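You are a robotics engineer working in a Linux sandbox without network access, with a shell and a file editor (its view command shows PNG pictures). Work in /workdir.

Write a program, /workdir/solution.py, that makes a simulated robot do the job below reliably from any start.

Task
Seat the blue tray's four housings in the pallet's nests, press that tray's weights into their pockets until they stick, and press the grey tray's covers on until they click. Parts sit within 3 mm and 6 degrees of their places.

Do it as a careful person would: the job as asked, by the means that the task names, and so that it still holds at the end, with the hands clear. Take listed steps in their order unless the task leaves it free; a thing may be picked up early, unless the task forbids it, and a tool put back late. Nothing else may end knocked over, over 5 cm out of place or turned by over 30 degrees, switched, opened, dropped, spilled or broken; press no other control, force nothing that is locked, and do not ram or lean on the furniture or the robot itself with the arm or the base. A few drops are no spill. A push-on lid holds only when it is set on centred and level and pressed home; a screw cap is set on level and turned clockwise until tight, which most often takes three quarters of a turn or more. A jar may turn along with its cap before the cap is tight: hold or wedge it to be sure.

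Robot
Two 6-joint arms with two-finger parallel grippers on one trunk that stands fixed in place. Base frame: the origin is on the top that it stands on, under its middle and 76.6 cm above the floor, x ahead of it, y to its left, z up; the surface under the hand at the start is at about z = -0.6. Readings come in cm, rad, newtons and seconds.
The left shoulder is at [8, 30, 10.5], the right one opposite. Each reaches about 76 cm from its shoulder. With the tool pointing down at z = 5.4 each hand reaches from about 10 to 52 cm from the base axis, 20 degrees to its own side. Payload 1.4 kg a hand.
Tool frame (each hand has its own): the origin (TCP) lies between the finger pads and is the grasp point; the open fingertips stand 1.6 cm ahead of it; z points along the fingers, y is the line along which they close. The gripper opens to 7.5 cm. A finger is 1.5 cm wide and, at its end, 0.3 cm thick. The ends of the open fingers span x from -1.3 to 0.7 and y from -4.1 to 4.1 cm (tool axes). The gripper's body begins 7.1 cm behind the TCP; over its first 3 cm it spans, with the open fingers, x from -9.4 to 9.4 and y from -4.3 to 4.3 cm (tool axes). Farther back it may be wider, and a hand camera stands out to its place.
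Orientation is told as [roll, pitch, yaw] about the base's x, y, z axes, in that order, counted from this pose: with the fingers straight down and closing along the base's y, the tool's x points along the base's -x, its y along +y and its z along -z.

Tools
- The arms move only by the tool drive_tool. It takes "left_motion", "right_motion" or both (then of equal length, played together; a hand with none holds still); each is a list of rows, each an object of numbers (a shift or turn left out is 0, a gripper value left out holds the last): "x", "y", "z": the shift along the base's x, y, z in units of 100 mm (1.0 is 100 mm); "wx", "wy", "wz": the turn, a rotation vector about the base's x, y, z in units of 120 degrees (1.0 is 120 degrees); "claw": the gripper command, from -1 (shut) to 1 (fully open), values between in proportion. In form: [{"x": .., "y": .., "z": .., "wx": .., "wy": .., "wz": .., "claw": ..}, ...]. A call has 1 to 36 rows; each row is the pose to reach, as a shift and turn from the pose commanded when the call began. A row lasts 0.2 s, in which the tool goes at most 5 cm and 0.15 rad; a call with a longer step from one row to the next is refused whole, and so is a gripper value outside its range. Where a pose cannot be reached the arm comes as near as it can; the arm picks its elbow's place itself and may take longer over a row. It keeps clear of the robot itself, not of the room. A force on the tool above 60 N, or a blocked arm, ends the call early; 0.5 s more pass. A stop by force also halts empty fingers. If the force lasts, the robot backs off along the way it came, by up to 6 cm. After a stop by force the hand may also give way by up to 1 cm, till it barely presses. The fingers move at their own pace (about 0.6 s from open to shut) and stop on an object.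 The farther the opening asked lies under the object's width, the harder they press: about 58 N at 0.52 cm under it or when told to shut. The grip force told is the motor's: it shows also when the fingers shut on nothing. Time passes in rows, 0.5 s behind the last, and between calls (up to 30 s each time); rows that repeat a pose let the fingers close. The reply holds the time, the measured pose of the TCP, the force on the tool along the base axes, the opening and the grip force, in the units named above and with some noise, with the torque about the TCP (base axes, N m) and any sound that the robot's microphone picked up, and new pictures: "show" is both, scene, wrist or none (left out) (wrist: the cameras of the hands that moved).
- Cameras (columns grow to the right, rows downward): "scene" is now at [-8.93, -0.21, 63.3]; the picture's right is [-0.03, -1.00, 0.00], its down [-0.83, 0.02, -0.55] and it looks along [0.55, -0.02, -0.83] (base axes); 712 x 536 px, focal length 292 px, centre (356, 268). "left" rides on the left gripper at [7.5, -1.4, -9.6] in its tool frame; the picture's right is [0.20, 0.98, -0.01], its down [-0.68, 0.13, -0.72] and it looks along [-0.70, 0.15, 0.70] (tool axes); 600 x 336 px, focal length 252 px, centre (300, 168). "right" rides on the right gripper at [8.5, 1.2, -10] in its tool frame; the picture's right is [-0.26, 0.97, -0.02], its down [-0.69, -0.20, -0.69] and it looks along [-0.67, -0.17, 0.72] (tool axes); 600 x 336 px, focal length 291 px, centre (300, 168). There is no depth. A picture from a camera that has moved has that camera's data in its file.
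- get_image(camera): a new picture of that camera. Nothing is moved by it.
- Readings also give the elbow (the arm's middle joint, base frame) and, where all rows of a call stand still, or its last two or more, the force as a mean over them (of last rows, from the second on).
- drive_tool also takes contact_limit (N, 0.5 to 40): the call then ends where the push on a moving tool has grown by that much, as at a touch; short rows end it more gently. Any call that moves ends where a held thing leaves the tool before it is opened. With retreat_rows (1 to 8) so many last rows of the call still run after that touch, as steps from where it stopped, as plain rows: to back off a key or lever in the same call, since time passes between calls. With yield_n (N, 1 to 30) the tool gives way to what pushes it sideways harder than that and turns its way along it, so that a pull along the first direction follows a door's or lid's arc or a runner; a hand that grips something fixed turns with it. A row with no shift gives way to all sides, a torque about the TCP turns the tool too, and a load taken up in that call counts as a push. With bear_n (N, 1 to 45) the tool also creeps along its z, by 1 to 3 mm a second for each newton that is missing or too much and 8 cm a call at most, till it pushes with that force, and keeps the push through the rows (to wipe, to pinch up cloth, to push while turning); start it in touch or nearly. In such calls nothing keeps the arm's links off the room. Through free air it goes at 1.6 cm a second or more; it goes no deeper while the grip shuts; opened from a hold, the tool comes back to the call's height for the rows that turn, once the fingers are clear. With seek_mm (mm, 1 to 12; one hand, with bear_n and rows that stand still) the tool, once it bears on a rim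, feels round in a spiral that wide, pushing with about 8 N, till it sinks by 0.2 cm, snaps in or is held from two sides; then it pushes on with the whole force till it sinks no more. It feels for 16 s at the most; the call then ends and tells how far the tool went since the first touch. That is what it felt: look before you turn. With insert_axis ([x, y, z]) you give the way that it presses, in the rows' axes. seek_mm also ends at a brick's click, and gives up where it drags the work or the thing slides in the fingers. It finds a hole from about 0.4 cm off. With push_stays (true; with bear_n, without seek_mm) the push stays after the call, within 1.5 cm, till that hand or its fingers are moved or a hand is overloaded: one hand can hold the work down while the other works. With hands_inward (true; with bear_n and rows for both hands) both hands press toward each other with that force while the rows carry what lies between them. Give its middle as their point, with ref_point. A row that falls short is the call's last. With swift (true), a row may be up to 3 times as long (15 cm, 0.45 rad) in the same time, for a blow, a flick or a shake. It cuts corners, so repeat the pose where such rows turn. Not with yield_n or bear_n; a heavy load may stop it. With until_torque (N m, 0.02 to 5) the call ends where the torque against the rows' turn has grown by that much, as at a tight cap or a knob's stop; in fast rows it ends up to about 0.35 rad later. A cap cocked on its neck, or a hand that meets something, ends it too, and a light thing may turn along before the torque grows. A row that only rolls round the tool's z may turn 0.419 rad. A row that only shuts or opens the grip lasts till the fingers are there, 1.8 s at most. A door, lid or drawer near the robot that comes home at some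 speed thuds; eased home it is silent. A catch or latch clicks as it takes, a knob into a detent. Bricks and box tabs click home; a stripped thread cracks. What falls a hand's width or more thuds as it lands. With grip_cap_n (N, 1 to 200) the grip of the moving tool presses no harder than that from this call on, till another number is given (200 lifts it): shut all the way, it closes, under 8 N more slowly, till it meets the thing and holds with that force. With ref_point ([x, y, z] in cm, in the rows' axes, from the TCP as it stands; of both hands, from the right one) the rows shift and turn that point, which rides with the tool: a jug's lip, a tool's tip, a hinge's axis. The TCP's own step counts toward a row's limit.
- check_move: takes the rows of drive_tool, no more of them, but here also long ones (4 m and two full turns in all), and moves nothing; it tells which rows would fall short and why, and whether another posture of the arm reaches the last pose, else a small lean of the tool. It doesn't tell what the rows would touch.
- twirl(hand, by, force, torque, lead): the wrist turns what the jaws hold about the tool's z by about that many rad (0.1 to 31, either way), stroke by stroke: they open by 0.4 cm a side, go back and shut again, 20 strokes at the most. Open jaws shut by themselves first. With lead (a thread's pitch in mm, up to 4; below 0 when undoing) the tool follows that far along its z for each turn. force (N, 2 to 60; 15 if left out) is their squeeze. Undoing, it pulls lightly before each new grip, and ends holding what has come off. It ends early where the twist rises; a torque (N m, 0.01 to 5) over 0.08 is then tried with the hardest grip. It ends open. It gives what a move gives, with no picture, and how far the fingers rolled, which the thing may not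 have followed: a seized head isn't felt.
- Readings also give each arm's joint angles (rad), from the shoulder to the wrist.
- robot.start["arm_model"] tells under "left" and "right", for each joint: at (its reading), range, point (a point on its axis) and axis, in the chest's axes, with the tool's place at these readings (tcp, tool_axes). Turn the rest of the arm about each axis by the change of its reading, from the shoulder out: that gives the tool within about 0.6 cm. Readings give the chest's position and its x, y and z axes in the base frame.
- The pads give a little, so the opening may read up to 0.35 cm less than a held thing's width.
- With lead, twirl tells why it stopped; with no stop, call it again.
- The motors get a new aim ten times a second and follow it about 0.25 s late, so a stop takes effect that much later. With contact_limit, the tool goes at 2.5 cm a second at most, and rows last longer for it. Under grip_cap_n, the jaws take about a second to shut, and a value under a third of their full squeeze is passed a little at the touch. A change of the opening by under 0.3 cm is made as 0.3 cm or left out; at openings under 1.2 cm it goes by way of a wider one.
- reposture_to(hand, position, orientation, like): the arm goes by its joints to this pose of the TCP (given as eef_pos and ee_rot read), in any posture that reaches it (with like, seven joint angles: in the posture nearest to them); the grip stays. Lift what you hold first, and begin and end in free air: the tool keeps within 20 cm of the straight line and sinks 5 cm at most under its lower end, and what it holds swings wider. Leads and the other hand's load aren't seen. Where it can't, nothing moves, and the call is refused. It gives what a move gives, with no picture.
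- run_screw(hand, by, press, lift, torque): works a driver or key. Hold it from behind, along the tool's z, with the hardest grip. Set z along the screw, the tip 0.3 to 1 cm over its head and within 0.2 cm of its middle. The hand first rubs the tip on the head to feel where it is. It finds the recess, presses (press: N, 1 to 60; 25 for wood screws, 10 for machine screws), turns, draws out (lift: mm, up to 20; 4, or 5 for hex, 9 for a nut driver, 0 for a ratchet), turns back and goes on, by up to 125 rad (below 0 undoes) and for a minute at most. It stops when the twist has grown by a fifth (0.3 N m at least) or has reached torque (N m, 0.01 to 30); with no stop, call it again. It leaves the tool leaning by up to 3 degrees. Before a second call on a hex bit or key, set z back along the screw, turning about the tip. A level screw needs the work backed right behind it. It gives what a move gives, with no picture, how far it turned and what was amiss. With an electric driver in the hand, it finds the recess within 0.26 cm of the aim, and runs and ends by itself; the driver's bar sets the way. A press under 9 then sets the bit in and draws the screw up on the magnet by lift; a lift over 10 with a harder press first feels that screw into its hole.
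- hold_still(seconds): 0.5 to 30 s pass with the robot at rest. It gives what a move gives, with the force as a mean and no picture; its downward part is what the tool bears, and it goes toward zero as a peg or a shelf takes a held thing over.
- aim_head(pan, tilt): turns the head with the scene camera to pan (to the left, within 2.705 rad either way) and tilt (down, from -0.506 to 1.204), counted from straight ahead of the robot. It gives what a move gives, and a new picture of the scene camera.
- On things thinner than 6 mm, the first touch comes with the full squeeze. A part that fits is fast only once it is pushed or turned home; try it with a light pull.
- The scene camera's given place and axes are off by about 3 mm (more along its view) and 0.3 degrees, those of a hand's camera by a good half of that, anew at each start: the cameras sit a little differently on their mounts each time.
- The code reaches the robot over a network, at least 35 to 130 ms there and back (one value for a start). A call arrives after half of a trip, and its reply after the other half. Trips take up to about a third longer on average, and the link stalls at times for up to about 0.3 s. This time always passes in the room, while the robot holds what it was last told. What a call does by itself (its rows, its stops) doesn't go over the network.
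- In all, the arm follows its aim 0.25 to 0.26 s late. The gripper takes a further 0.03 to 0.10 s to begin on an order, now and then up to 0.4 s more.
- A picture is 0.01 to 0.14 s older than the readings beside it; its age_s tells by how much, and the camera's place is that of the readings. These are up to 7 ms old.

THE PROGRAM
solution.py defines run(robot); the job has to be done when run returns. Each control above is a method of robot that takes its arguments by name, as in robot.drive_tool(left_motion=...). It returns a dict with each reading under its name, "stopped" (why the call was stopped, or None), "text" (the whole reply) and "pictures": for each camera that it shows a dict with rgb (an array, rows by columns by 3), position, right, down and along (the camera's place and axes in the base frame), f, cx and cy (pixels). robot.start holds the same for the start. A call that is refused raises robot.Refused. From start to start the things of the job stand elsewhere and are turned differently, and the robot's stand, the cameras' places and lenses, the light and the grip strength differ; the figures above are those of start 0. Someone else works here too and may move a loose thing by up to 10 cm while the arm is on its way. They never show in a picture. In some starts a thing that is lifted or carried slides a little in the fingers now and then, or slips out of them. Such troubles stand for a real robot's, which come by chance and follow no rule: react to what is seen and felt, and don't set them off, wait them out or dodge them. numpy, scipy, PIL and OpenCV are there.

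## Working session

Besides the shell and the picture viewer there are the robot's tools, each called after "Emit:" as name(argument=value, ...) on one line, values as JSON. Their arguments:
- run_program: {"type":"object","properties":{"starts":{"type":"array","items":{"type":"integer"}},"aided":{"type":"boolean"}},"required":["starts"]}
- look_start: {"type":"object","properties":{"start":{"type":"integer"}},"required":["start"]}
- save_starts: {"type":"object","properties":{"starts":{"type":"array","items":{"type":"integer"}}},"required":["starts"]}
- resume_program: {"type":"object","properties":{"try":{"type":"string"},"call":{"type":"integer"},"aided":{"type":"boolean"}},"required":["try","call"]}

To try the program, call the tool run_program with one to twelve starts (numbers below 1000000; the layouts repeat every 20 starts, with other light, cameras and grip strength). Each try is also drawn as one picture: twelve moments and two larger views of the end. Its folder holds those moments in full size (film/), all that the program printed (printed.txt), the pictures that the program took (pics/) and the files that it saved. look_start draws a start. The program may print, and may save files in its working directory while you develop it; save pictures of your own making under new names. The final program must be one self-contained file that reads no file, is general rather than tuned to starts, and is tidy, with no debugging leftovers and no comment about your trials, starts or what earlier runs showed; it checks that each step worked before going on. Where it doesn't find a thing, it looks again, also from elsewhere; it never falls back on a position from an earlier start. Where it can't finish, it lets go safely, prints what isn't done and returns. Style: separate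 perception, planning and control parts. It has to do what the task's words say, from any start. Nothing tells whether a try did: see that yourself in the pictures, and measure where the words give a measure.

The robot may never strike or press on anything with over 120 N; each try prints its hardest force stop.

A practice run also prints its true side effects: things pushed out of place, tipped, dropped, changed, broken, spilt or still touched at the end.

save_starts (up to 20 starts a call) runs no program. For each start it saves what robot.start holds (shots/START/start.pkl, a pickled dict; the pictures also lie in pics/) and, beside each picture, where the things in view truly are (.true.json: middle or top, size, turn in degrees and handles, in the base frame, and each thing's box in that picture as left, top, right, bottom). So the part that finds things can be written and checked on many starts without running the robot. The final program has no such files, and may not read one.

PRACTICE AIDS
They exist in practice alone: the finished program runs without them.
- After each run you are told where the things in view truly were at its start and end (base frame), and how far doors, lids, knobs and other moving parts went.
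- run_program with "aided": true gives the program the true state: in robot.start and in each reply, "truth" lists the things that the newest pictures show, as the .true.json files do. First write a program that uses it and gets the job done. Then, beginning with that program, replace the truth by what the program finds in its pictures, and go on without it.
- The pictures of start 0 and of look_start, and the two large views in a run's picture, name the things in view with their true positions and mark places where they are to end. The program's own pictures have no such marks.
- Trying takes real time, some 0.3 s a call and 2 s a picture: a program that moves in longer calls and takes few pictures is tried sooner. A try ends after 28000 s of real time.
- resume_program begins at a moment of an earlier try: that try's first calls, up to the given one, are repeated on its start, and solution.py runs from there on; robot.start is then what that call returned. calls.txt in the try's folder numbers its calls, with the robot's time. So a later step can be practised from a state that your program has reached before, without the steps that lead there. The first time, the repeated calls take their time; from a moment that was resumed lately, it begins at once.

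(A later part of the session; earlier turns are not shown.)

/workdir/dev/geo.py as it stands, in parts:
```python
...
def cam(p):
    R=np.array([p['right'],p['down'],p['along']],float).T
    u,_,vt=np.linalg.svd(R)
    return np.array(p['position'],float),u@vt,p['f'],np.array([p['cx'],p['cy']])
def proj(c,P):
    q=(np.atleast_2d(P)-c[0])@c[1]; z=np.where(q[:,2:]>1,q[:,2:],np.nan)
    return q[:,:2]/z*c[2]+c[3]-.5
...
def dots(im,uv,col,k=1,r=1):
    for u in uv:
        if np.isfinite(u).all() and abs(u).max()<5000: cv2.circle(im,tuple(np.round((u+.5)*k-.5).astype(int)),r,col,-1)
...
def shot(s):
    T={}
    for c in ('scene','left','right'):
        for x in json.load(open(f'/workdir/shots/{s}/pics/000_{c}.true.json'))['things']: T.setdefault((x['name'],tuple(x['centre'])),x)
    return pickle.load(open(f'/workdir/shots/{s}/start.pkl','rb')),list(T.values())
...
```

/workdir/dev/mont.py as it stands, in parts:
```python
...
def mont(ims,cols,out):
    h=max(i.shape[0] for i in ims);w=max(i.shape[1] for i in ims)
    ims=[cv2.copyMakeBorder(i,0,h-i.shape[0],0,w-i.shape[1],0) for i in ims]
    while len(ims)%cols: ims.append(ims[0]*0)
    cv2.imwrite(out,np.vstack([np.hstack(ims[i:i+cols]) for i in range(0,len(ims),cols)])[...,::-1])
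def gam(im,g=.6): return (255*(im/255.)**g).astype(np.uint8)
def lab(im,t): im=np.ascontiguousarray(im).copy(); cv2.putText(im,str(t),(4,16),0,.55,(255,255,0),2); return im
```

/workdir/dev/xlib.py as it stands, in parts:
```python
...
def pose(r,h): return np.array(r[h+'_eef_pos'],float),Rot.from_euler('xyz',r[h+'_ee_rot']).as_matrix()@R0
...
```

```bash
cd /workdir; ls; ls dev runs v | head -150; cat dev/xlib.py; cat dev/geo.py; cat dev/mont.py; cat dev/e6.py
```

```text
dev
pics
runs
shots
solution.py
start0
v
dev:
e1.py
e2.py
e3.py
e4.py
e5.py
e6.py
geo.py
mont.py
xlib.py

runs:
002_start0
003_start3
005_start0
006_start0
006_start7
007_start0
008_start0
009_start0
010_start1
010_start10
010_start14
010_start5
010_start7
011_start1
011_start10
011_start14
011_start7

v:
a.png
b.png
import numpy as np, pickle, os, sys, time
from scipy.spatial.transform import Rotation as Rot
np.set_printoptions(precision=3,suppress=True,linewidth=200)
R0=np.diag([-1.,1,-1])
def rv(v): return Rot.from_rotvec(v).as_matrix()
def lg(R): return Rot.from_matrix(R).as_rotvec()
def ori(yaw=0,pitch=0,roll=0):
    return rv([0,0,np.radians(yaw)])@rv([0,-np.radians(pitch),0])@rv([np.radians(roll),0,0])@R0
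def pose(r,h): return np.array(r[h+'_eef_pos'],float),Rot.from_euler('xyz',r[h+'_ee_rot']).as_matrix()@R0
class X:
    def __init__(s,robot):
        s.r=robot; s.last=robot.start; s.cmd={h:pose(robot.start,h) for h in('left','right')}; s.log=[('start',dict(robot.start),dict(s.cmd))]
    def go(s,h,p,R=None,claw=None,step=3.,hold=1,tag='',**kw):
        p0,Ra=s.cmd[h]; p=np.array(p,float); R=Ra if R is None else R
        w=lg(R@Ra.T); n=max(1,int(np.ceil(max(np.linalg.norm(p-p0)/step,np.linalg.norm(w)/.14))))
        rows=[]
        for i in list(range(1,n+1))+[n]*hold:
            d=(p-p0)*i/n/10; a=w*i/n/np.radians(120)
            row=dict(zip(('x','y','z','wx','wy','wz'),map(float,[*d,*a])))
            if claw is not None: row['claw']=claw/3.75-1
            rows.append(row)
        r=s.r.drive_tool(**{h+'_motion':rows},**kw); s.cmd[h]=(p,R); s.last=r
        pp,RR=pose(r,h)
        print(len(s.log),tag,h,'t',r['time'],'cmd',p,'err',pp-p,np.degrees(lg(RR@R.T)),'F',r[h+'_contact_force'],'open',r[h+'_opening'],r[h+'_grasp_force'],r['stopped'])
        s.log.append((tag,dict(r),dict(s.cmd)))
        if r['stopped'] or 'out of reach' in r['text']: s.cmd[h]=(pp,RR); say(r)
        return r
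    def pic(s,c,tag=''):
        r=s.r.get_image(camera=c); s.log.append((tag,dict(r),dict(s.cmd))); return r
    def save(s): pickle.dump(s.log,open('log.pkl','wb'))
J6=[0,1,3,4,5,6]
class Kin:
    def __init__(s,start,h):
        m=start['arm_model'][h]; c=np.array(start['chest position'])
        s.at=np.array(m['at'])[J6]; s.rng=np.array(m['range'])[J6]; s.pt=np.array(m['point'])[J6]+c
        s.ax=np.array(m['axis'])[J6]; s.ax/=np.linalg.norm(s.ax,axis=1)[:,None]; s.tcp=np.array(m['tcp'])+c
        u,_,vt=np.linalg.svd(np.array(m['tool_axes']).T); s.R=u@vt
    def fk(s,q,full=False):
        R=np.eye(3);t=np.zeros(3);P=[];A=[]
        Rs=Rot.from_rotvec(s.ax*(q-s.at)[:,None]).as_matrix()
        for i in range(6):
            P.append(R@s.pt[i]+t);A.append(R@s.ax[i])
            R=R@Rs[i]; t=P[-1]-R@s.pt[i]
        p=R@s.tcp+t
        return (p,R@s.R,np.array(P),np.array(A)) if full else (p,R@s.R)
    def ik(s,p,R,q):
        q=np.array(q,float)
        for i in range(50):
            pp,RR,P,A=s.fk(q,True); e=np.r_[p-pp,20*lg(R@RR.T)]
            if abs(e).max()<1e-3: return q
            J=np.r_[np.cross(A,pp-P).T,20*A.T]; d=np.linalg.solve(J.T@J+.1*np.eye(6),J.T@e); q+=d*min(1,.4/abs(d).max())
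        return q*np.nan
def joints(r,h): return np.array(r[h+'_joint angles'])[J6]
import io,contextlib
Z=np.array([0,0,1.])
def rz(d): return rv([0,0,np.radians(d)])
def near(r,name,p):
    T=[t for t in r.get('truth',[]) if t['name']==name]
    t=min(T,key=lambda t:np.linalg.norm(np.array(t['centre'][:2])-p[:2])) if T else None
    if t: print('      ',t['name'],t['centre'],t['yaw'],'tilt',t['tilt'],t['foot_top_z'],{k:v for k,v in t.items() if k not in('name','centre','size','yaw','tilt','foot_top_z')} or '')
    return t
def say(r):
    l=[l for l in r['text'].split('\n') if not l.startswith(('left_','right_','chest','head','time','left joints allow','right joints allow'))]
    if l: print('    >>',l,{k:v for k,v in r.items() if 'sound' in k or 'hear' in k})
def settle(x,h,p,tol=.04,n=10,mask=(1,1,1)):
    E=[]
    for i in range(n):
        e=(p-pose(x.last,h)[0])*mask; E.append(round(np.linalg.norm(e),2))
        if np.linalg.norm(e)<tol: break
        with contextlib.redirect_stdout(io.StringIO()): x.go(h,x.cmd[h][0]+e*(1 if i==0 else .8),step=1)
    print('   settle',[float(e) for e in E])
import sys; sys.path.insert(0,'/workdir/dev')
from mont import *
from xlib import *
from scipy.optimize import least_squares
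def cam(p):
    R=np.array([p['right'],p['down'],p['along']],float).T
    u,_,vt=np.linalg.svd(R)
    return np.array(p['position'],float),u@vt,p['f'],np.array([p['cx'],p['cy']])
def proj(c,P):
    q=(np.atleast_2d(P)-c[0])@c[1]; z=np.where(q[:,2:]>1,q[:,2:],np.nan)
    return q[:,:2]/z*c[2]+c[3]-.5
def sup(a,b,z,n=2.3,k=120):
    t=np.linspace(0,2*np.pi,k,endpoint=False); r=(abs(np.cos(t)/a)**n+abs(np.sin(t)/b)**n)**(-1/n)
    return np.c_[r*np.cos(t),r*np.sin(t),np.full(k,z)]
def rect(a,b,z,k=20):
    t=np.linspace(-1,1,k,endpoint=False);o=np.ones(k)
    return np.c_[a*np.r_[t,o,-t,-o],b*np.r_[-o,t,o,-t],np.full(4*k,z)]
def put(P,t): return P@rv([0,0,np.radians(t['yaw'])]).T+t['centre']
def dots(im,uv,col,k=1,r=1):
    for u in uv:
        if np.isfinite(u).all() and abs(u).max()<5000: cv2.circle(im,tuple(np.round((u+.5)*k-.5).astype(int)),r,col,-1)
def outline(t):
    n=t['name'];s=np.array(t['size'])/2
    if n=='speaker housing': return put(sup(s[0],s[1],s[2]),t)
    if n=='housing cover': return put(sup(5.2,s[1],-.4),t)
    if n=='nest pallet': return put(rect(s[0],s[1],-s[2]),t)
    return put(rect(*s),t)
import json
def shot(s):
    T={}
    for c in ('scene','left','right'):
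        for x in json.load(open(f'/workdir/shots/{s}/pics/000_{c}.true.json'))['things']: T.setdefault((x['name'],tuple(x['centre'])),x)
    return pickle.load(open(f'/workdir/shots/{s}/start.pkl','rb')),list(T.values())
def rectify(im,c,o,R,half=6.5,k=50):
    g=np.arange(-half,half,1/k); X,Y=np.meshgrid(g,-g)
    P=np.c_[X.ravel(),Y.ravel(),0*X.ravel()]@R.T+o
    uv=np.nan_to_num(proj(c,P),nan=-1).astype(np.float32).reshape(len(g),len(g),2)
    return cv2.remap(im,uv[...,0],uv[...,1],cv2.INTER_CUBIC)
def grid(im,half=6.5,k=50):
    im=im.copy()
    for i in range(-int(half),int(half)+1):
        for j in range(-int(half),int(half)+1): cv2.circle(im,(int((i+half)*k),int((j+half)*k)),2 if i*j==0 else 1,(255,0,0),-1)
    return im
import sys,pickle,cv2,numpy as np
def mont(ims,cols,out):
    h=max(i.shape[0] for i in ims);w=max(i.shape[1] for i in ims)
    ims=[cv2.copyMakeBorder(i,0,h-i.shape[0],0,w-i.shape[1],0) for i in ims]
    while len(ims)%cols: ims.append(ims[0]*0)
    cv2.imwrite(out,np.vstack([np.hstack(ims[i:i+cols]) for i in range(0,len(ims),cols)])[...,::-1])
def gam(im,g=.6): return (255*(im/255.)**g).astype(np.uint8)
def lab(im,t): im=np.ascontiguousarray(im).copy(); cv2.putText(im,str(t),(4,16),0,.55,(255,255,0),2); return im
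def run(robot):
    sys.stdout=open('out.txt','w',buffering=1); x=X(robot); rng=np.random.default_rng(int(robot.start['pictures']['scene']['f']*10))
    T=robot.start['truth']; pal=[t for t in T if t['name']=='nest pallet'][0]; z0=pal['foot_top_z'][0]
    nests=[np.array(pal['centre'])+rz(pal['yaw']+90)@[a*6.25,b*5.25,1.3] for a in(-1,1) for b in(-1,1)]
    def tops(n): return [np.r_[t['centre'][:2],t['foot_top_z'][1]] for t in T if t['name']==n]
    try:
        x.go('left',[26,48,14],ori(40));x.go('right',[26,-48,14],ori(-40),show='scene')
        for h,S in (('left',[tops('speaker housing'),[p+[0,0,2] for p in tops('ballast weight')],nests]),('right',[tops('housing cover'),nests])):
            K=Kin(robot.start,h); home=x.cmd[h]
            for G in S:
                x.go(h,[28,20 if h=='left' else -20,12],ori(0))
                for k in range(12 if G is nests else 7):
                    for _ in range(500):
                        p=G[rng.integers(len(G))]+[*rng.uniform(-1,1,2),rng.uniform(3.6,7)]
                        R=ori(rng.uniform(-120,120),rng.uniform(-10,25),rng.uniform(-15,15))
                        if p[0]-p[2]*0+10*R[0,0]>42 and G is nests: continue
                        q=joints(x.last,h); p0,Ra=x.cmd[h]; ok=True
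                        for u in np.linspace(0,1,12):
                            q=K.ik(p0+(p-p0)*u,rv(lg(R@Ra.T)*u)@Ra,q)
                            if not((q>K.rng[:,0]+.05)&(q<K.rng[:,1]-.05)).all() or not .5<q[2]<2.2: ok=False;break
                        if ok: break
                    else: continue
                    r=x.go(h,p,R,claw=float(rng.choice([0,2.2,4,7.5])),show='wrist',hold=2); say(r)
                    if 'out of reach' in r['text']: x.cmd[h]=pose(r,h)
                    if k==3 and G is nests:
                        for d in ([.8,0,0],[0,0,0],[-.8,0,0],[0,0,0],[0,.8,0],[0,0,0],[0,-.8,0],[0,0,0],[0,0,.8],[0,0,0]): x.go(h,p+d,show='wrist',tag='small')
                x.go(h,np.r_[x.cmd[h][0][:2]*.8+.2*np.array([28,20 if h=='left' else -20]),10])
            x.go(h,[28,20 if h=='left' else -20,12],ori(0));x.go(h,*home)
    finally: x.save()
```

```bash
cd /workdir; cat > /tmp/a.py <<'E'
import sys; sys.path.insert(0,'/workdir/dev')
from geo import *
L=pickle.load(open('runs/011_start7/log.pkl','rb'))
ims=[]
for i,(tag,r,c) in enumerate(L):
    for k,p in r.get('pictures',{}).items():
        if k!='scene' and i>2 and tag!='small': ims.append(lab(p['rgb'],f'{i} {k}'))
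print(len(ims))
mont(ims[0:40:3][:12],3,'v/a.png')
cv2.imwrite('v/b.png',cv2.resize(L[2][1]['pictures']['scene']['rgb'][...,::-1],None,fx=2,fy=2,interpolation=cv2.INTER_CUBIC))
print(L[5][1]['text'])
print({k:v for k,v in L[5][1].items() if k not in('text','pictures','truth')})
E
python3 /tmp/a.py
```

```text
45
time: 12.1
left_eef_pos: [44.24, 23.79, 7.53]
left_ee_rot: [-0.091, 0.11, 0.369]
left_contact_force: [-5.4, 1.6, -0.7]
left_mean force: [-4.95, 0.08, -1.11]
left_torque: [-0.05, -0.06, -0.03]
left_opening: 4.0
left_grasp_force: 0.1
left_joint angles: [0.059, 0.689, 0.0, 1.121, 1.395, 1.443, 0.428]
left_elbow: [24.81, 28.91, 30.91]
right_eef_pos: [25.89, -47.95, 13.94]
right_ee_rot: [0.0, 0.005, -0.705]
right_contact_force: [1.1, -0.6, 0.2]
right_mean force: [1.65, -1.45, 0.2]
right_torque: [-0.01, -0.01, -0.08]
right_opening: 7.5
right_grasp_force: 0.1
right_joint angles: [-0.73, 0.157, 0.0, 1.599, 1.391, 1.571, -0.024]
right_elbow: [10.61, -34.11, 36.6]
left joints allow a turn about the tool's z of: [2.618, -1.571]
chest position: [0.0, 0.0, 10.49]
chest axes: [[1.0, 0.0, 0.0], [0.0, 1.0, 0.0], [0.0, 0.0, 1.0]]
head pan, tilt: [0.187, 1.018]
{'stopped': None, 'time': 12.1, 'left_eef_pos': [44.24, 23.79, 7.53], 'left_ee_rot': [-0.091, 0.11, 0.369], 'left_contact_force': [-5.4, 1.6, -0.7], 'left_mean force': [-4.95, 0.08, -1.11], 'left_torque': [-0.05, -0.06, -0.03], 'left_opening': 4.0, 'left_grasp_force': 0.1, 'left_joint angles': [0.059, 0.689, 0.0, 1.121, 1.395, 1.443, 0.428], 'left_elbow': [24.81, 28.91, 30.91], 'right_eef_pos': [25.89, -47.95, 13.94], 'right_ee_rot': [0.0, 0.005, -0.705], 'right_contact_force': [1.1, -0.6, 0.2], 'right_mean force': [1.65, -1.45, 0.2], 'right_torque': [-0.01, -0.01, -0.08], 'right_opening': 7.5, 'right_grasp_force': 0.1, 'right_joint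 angles': [-0.73, 0.157, 0.0, 1.599, 1.391, 1.571, -0.024], 'right_elbow': [10.61, -34.11, 36.6], "left joints allow a turn about the tool's z of": [2.618, -1.571], 'chest position': [0.0, 0.0, 10.49], 'chest axes': [[1.0, 0.0, 0.0], [0.0, 1.0, 0.0], [0.0, 0.0, 1.0]], 'head pan, tilt': [0.187, 1.018]}
```

View /workdir/v/a.png

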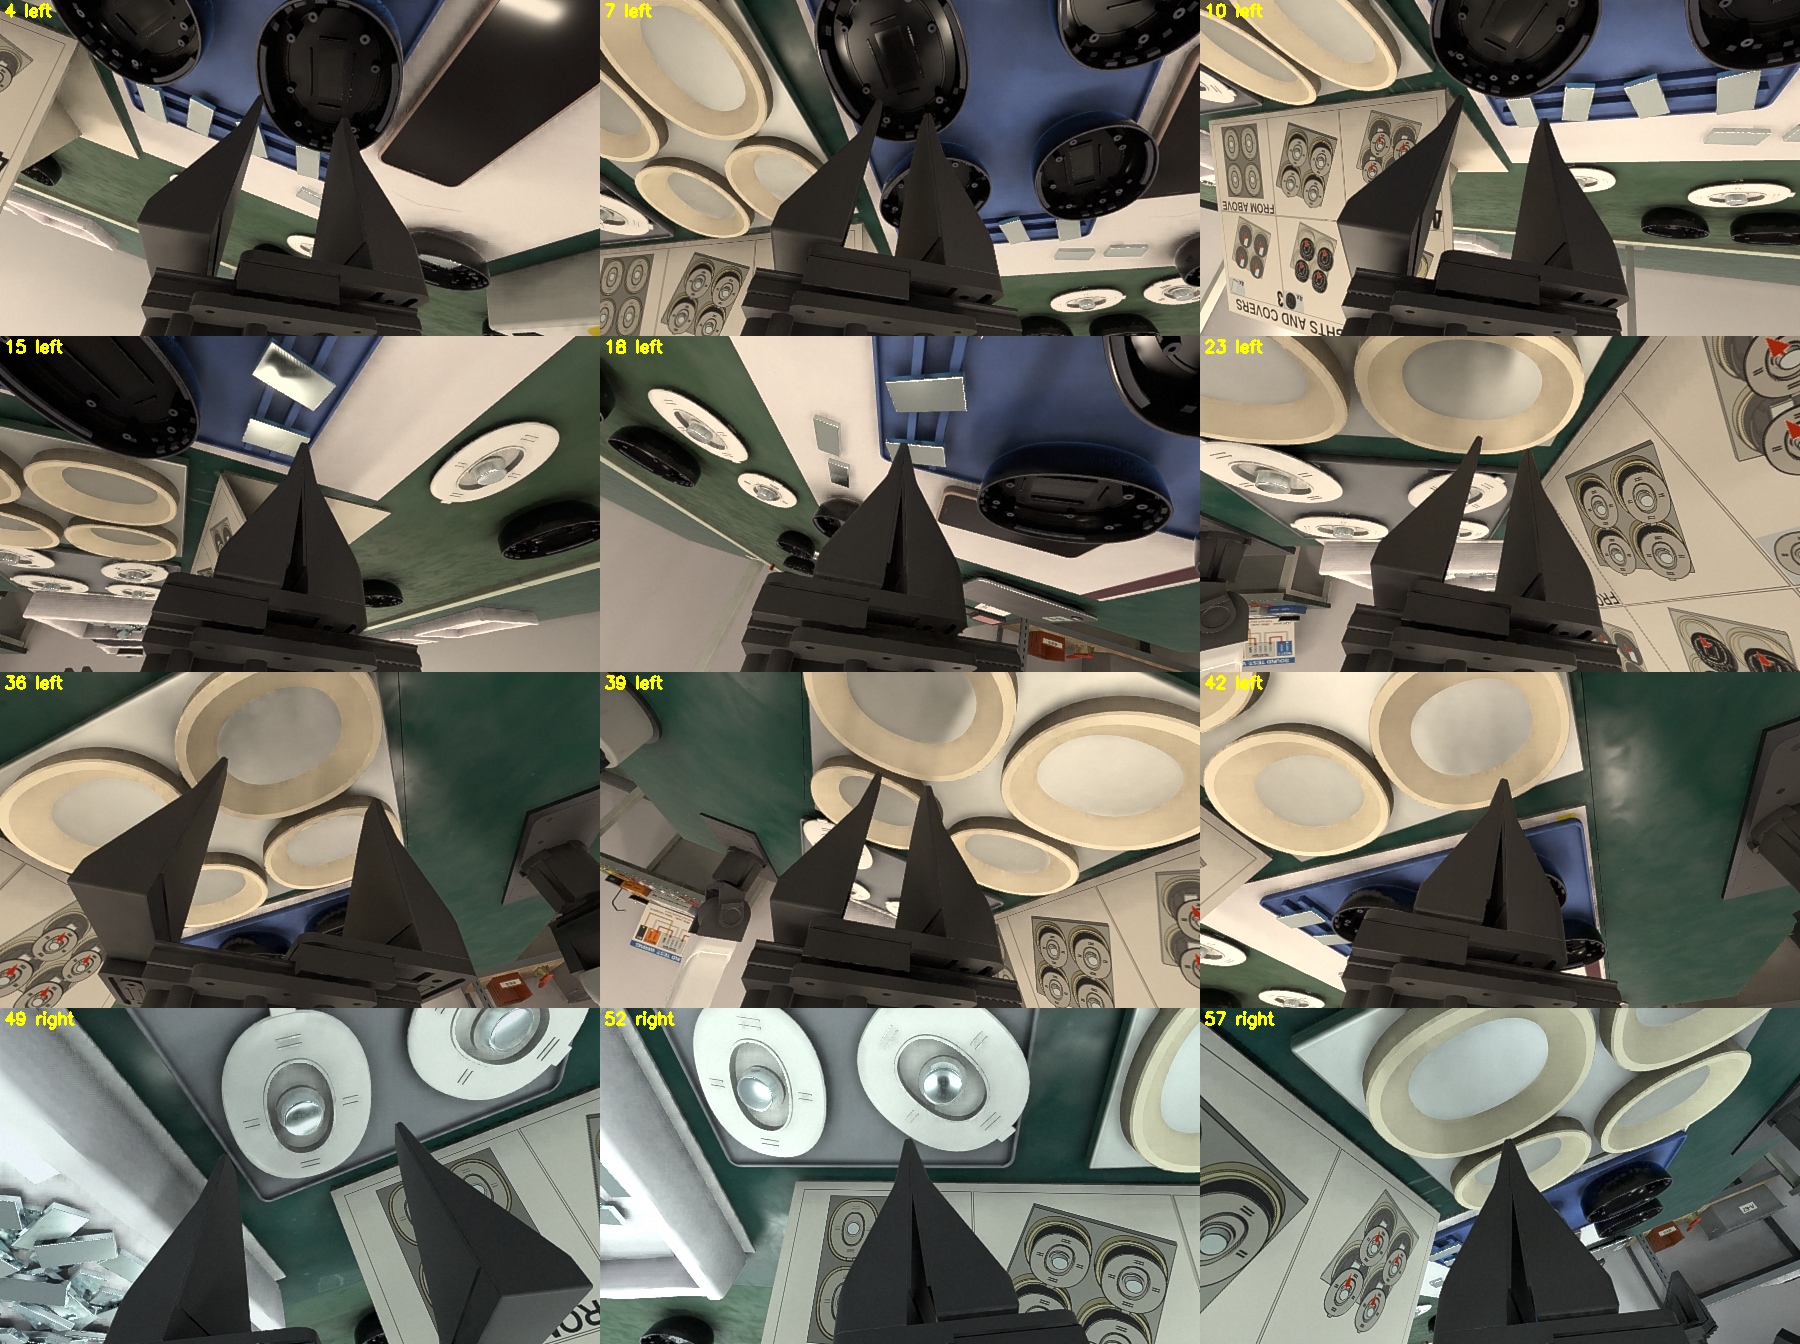

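View /workdir/v/b.png

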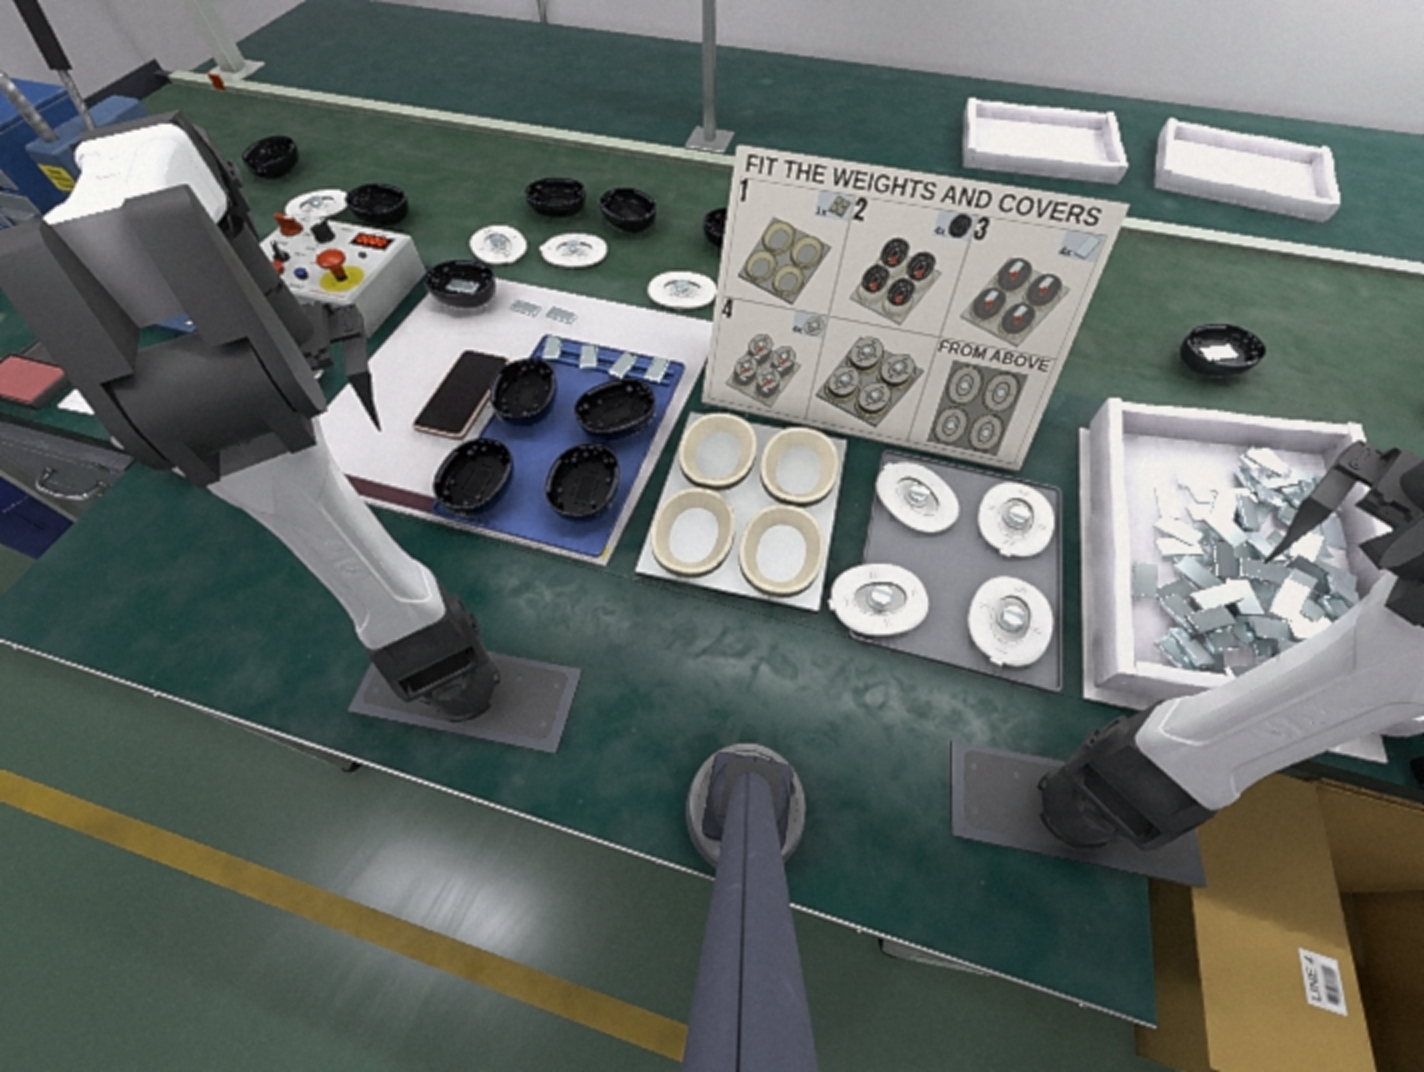

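```bash
cd /workdir; cat > /tmp/a.py <<'E'
import sys; sys.path.insert(0,'/workdir/dev')
from geo import *
L=pickle.load(open('runs/011_start7/log.pkl','rb'))
def crop(i,x,y,w=260,h=180,k=3,g=1):
    p=list(L[i][1]['pictures'].values())[0]['rgb']
    return cv2.resize(gam(p,g)[y:y+h,x:x+w],None,fx=k,fy=k,interpolation=cv2.INTER_CUBIC)
mont([crop(4,200,0,g=.55),crop(18,340,70,g=.55),crop(49,180,0),crop(57,130,0),crop(15,170,0,g=.7),crop(52,60,0)],2,'v/a.png')
E
python3 /tmp/a.py
```

```text
(no output)
```

View /workdir/v/a.png

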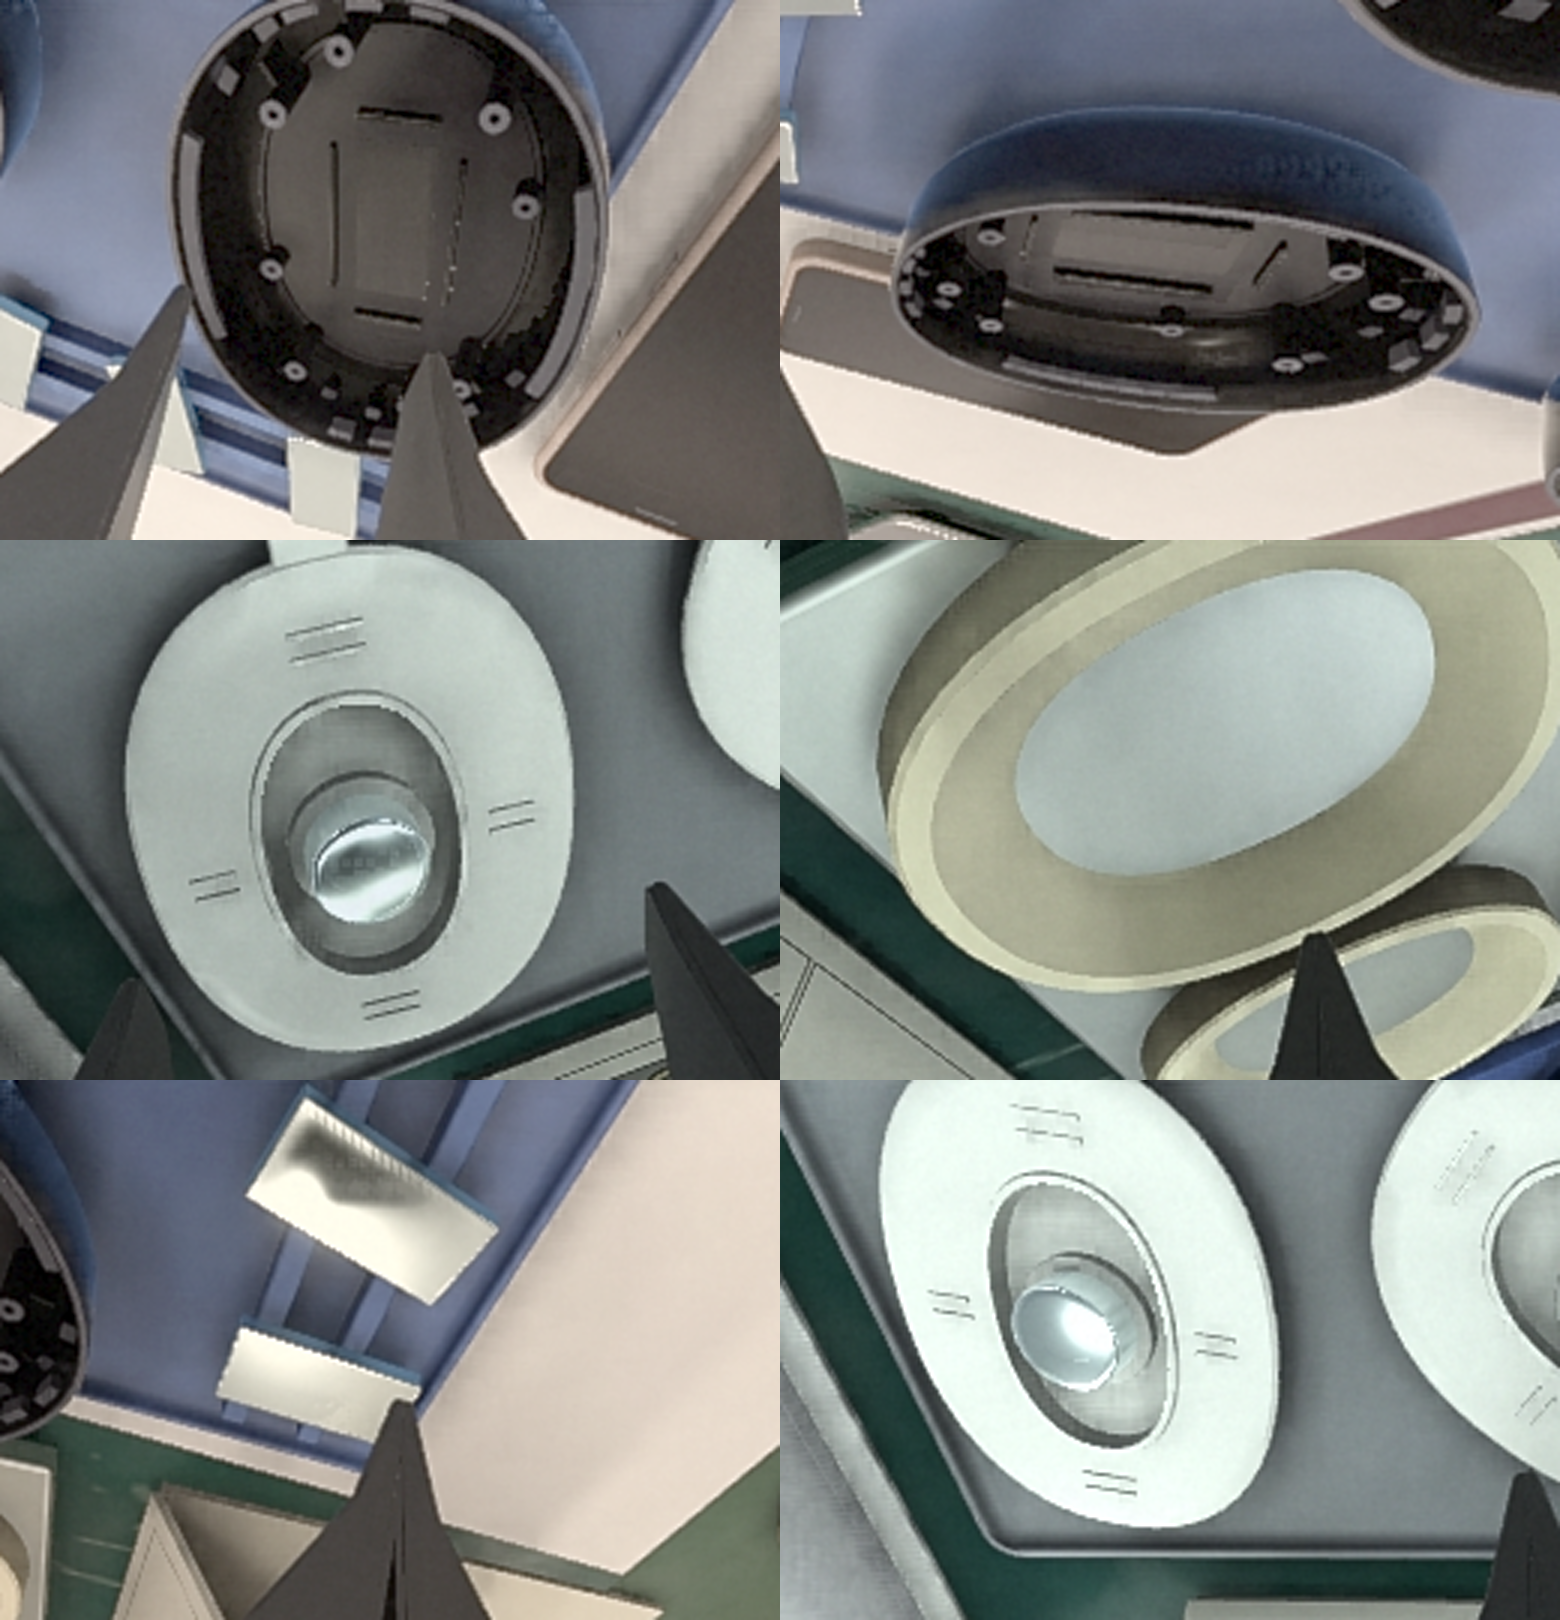

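```bash
cd /workdir; cat > /tmp/a.py <<'E'
import sys; sys.path.insert(0,'/workdir/dev')
from geo import *
ims=[];M=[]
for s in range(40):
    st,T=shot(s)
    for h in('left','right'):
        p=st['pictures'][h]; c=cam(p); P,R=pose(st,h)
        ct=(R.T@(c[0]-P),R.T@c[1],c[2],c[3]); M.append(np.r_[ct[0],ct[1][:,2],c[2]])
        if s<6:
            for sg in(-1,1):
                u=proj(ct,[[0,sg*3.75,1.6],[0,sg*3.75,0],[0,sg*3.75,-2],[0,sg*4.05,1.6]]); x,y=(u[0]-[30,12]).astype(int)
                im=cv2.resize(gam(p['rgb'],.5)[y:y+60,x:x+60],None,fx=5,fy=5,interpolation=cv2.INTER_CUBIC); dots(im,u-[x,y],(255,0,0),5,2); ims.append(lab(im,np.round(ct[0],1)))
mont(ims,6,'v/a.png');M=np.array(M);print(M.min(0),M.max(0),M.mean(0),sep='\n')
E
python3 /tmp/a.py
```

```text
[  7.402  -2.112 -10.123  -0.708  -0.2     0.694 241.5  ]
[  8.76    2.23   -9.508  -0.583   0.211   0.807 305.7  ]
[  8.029   0.064  -9.785  -0.648   0.003   0.747 271.597]
```

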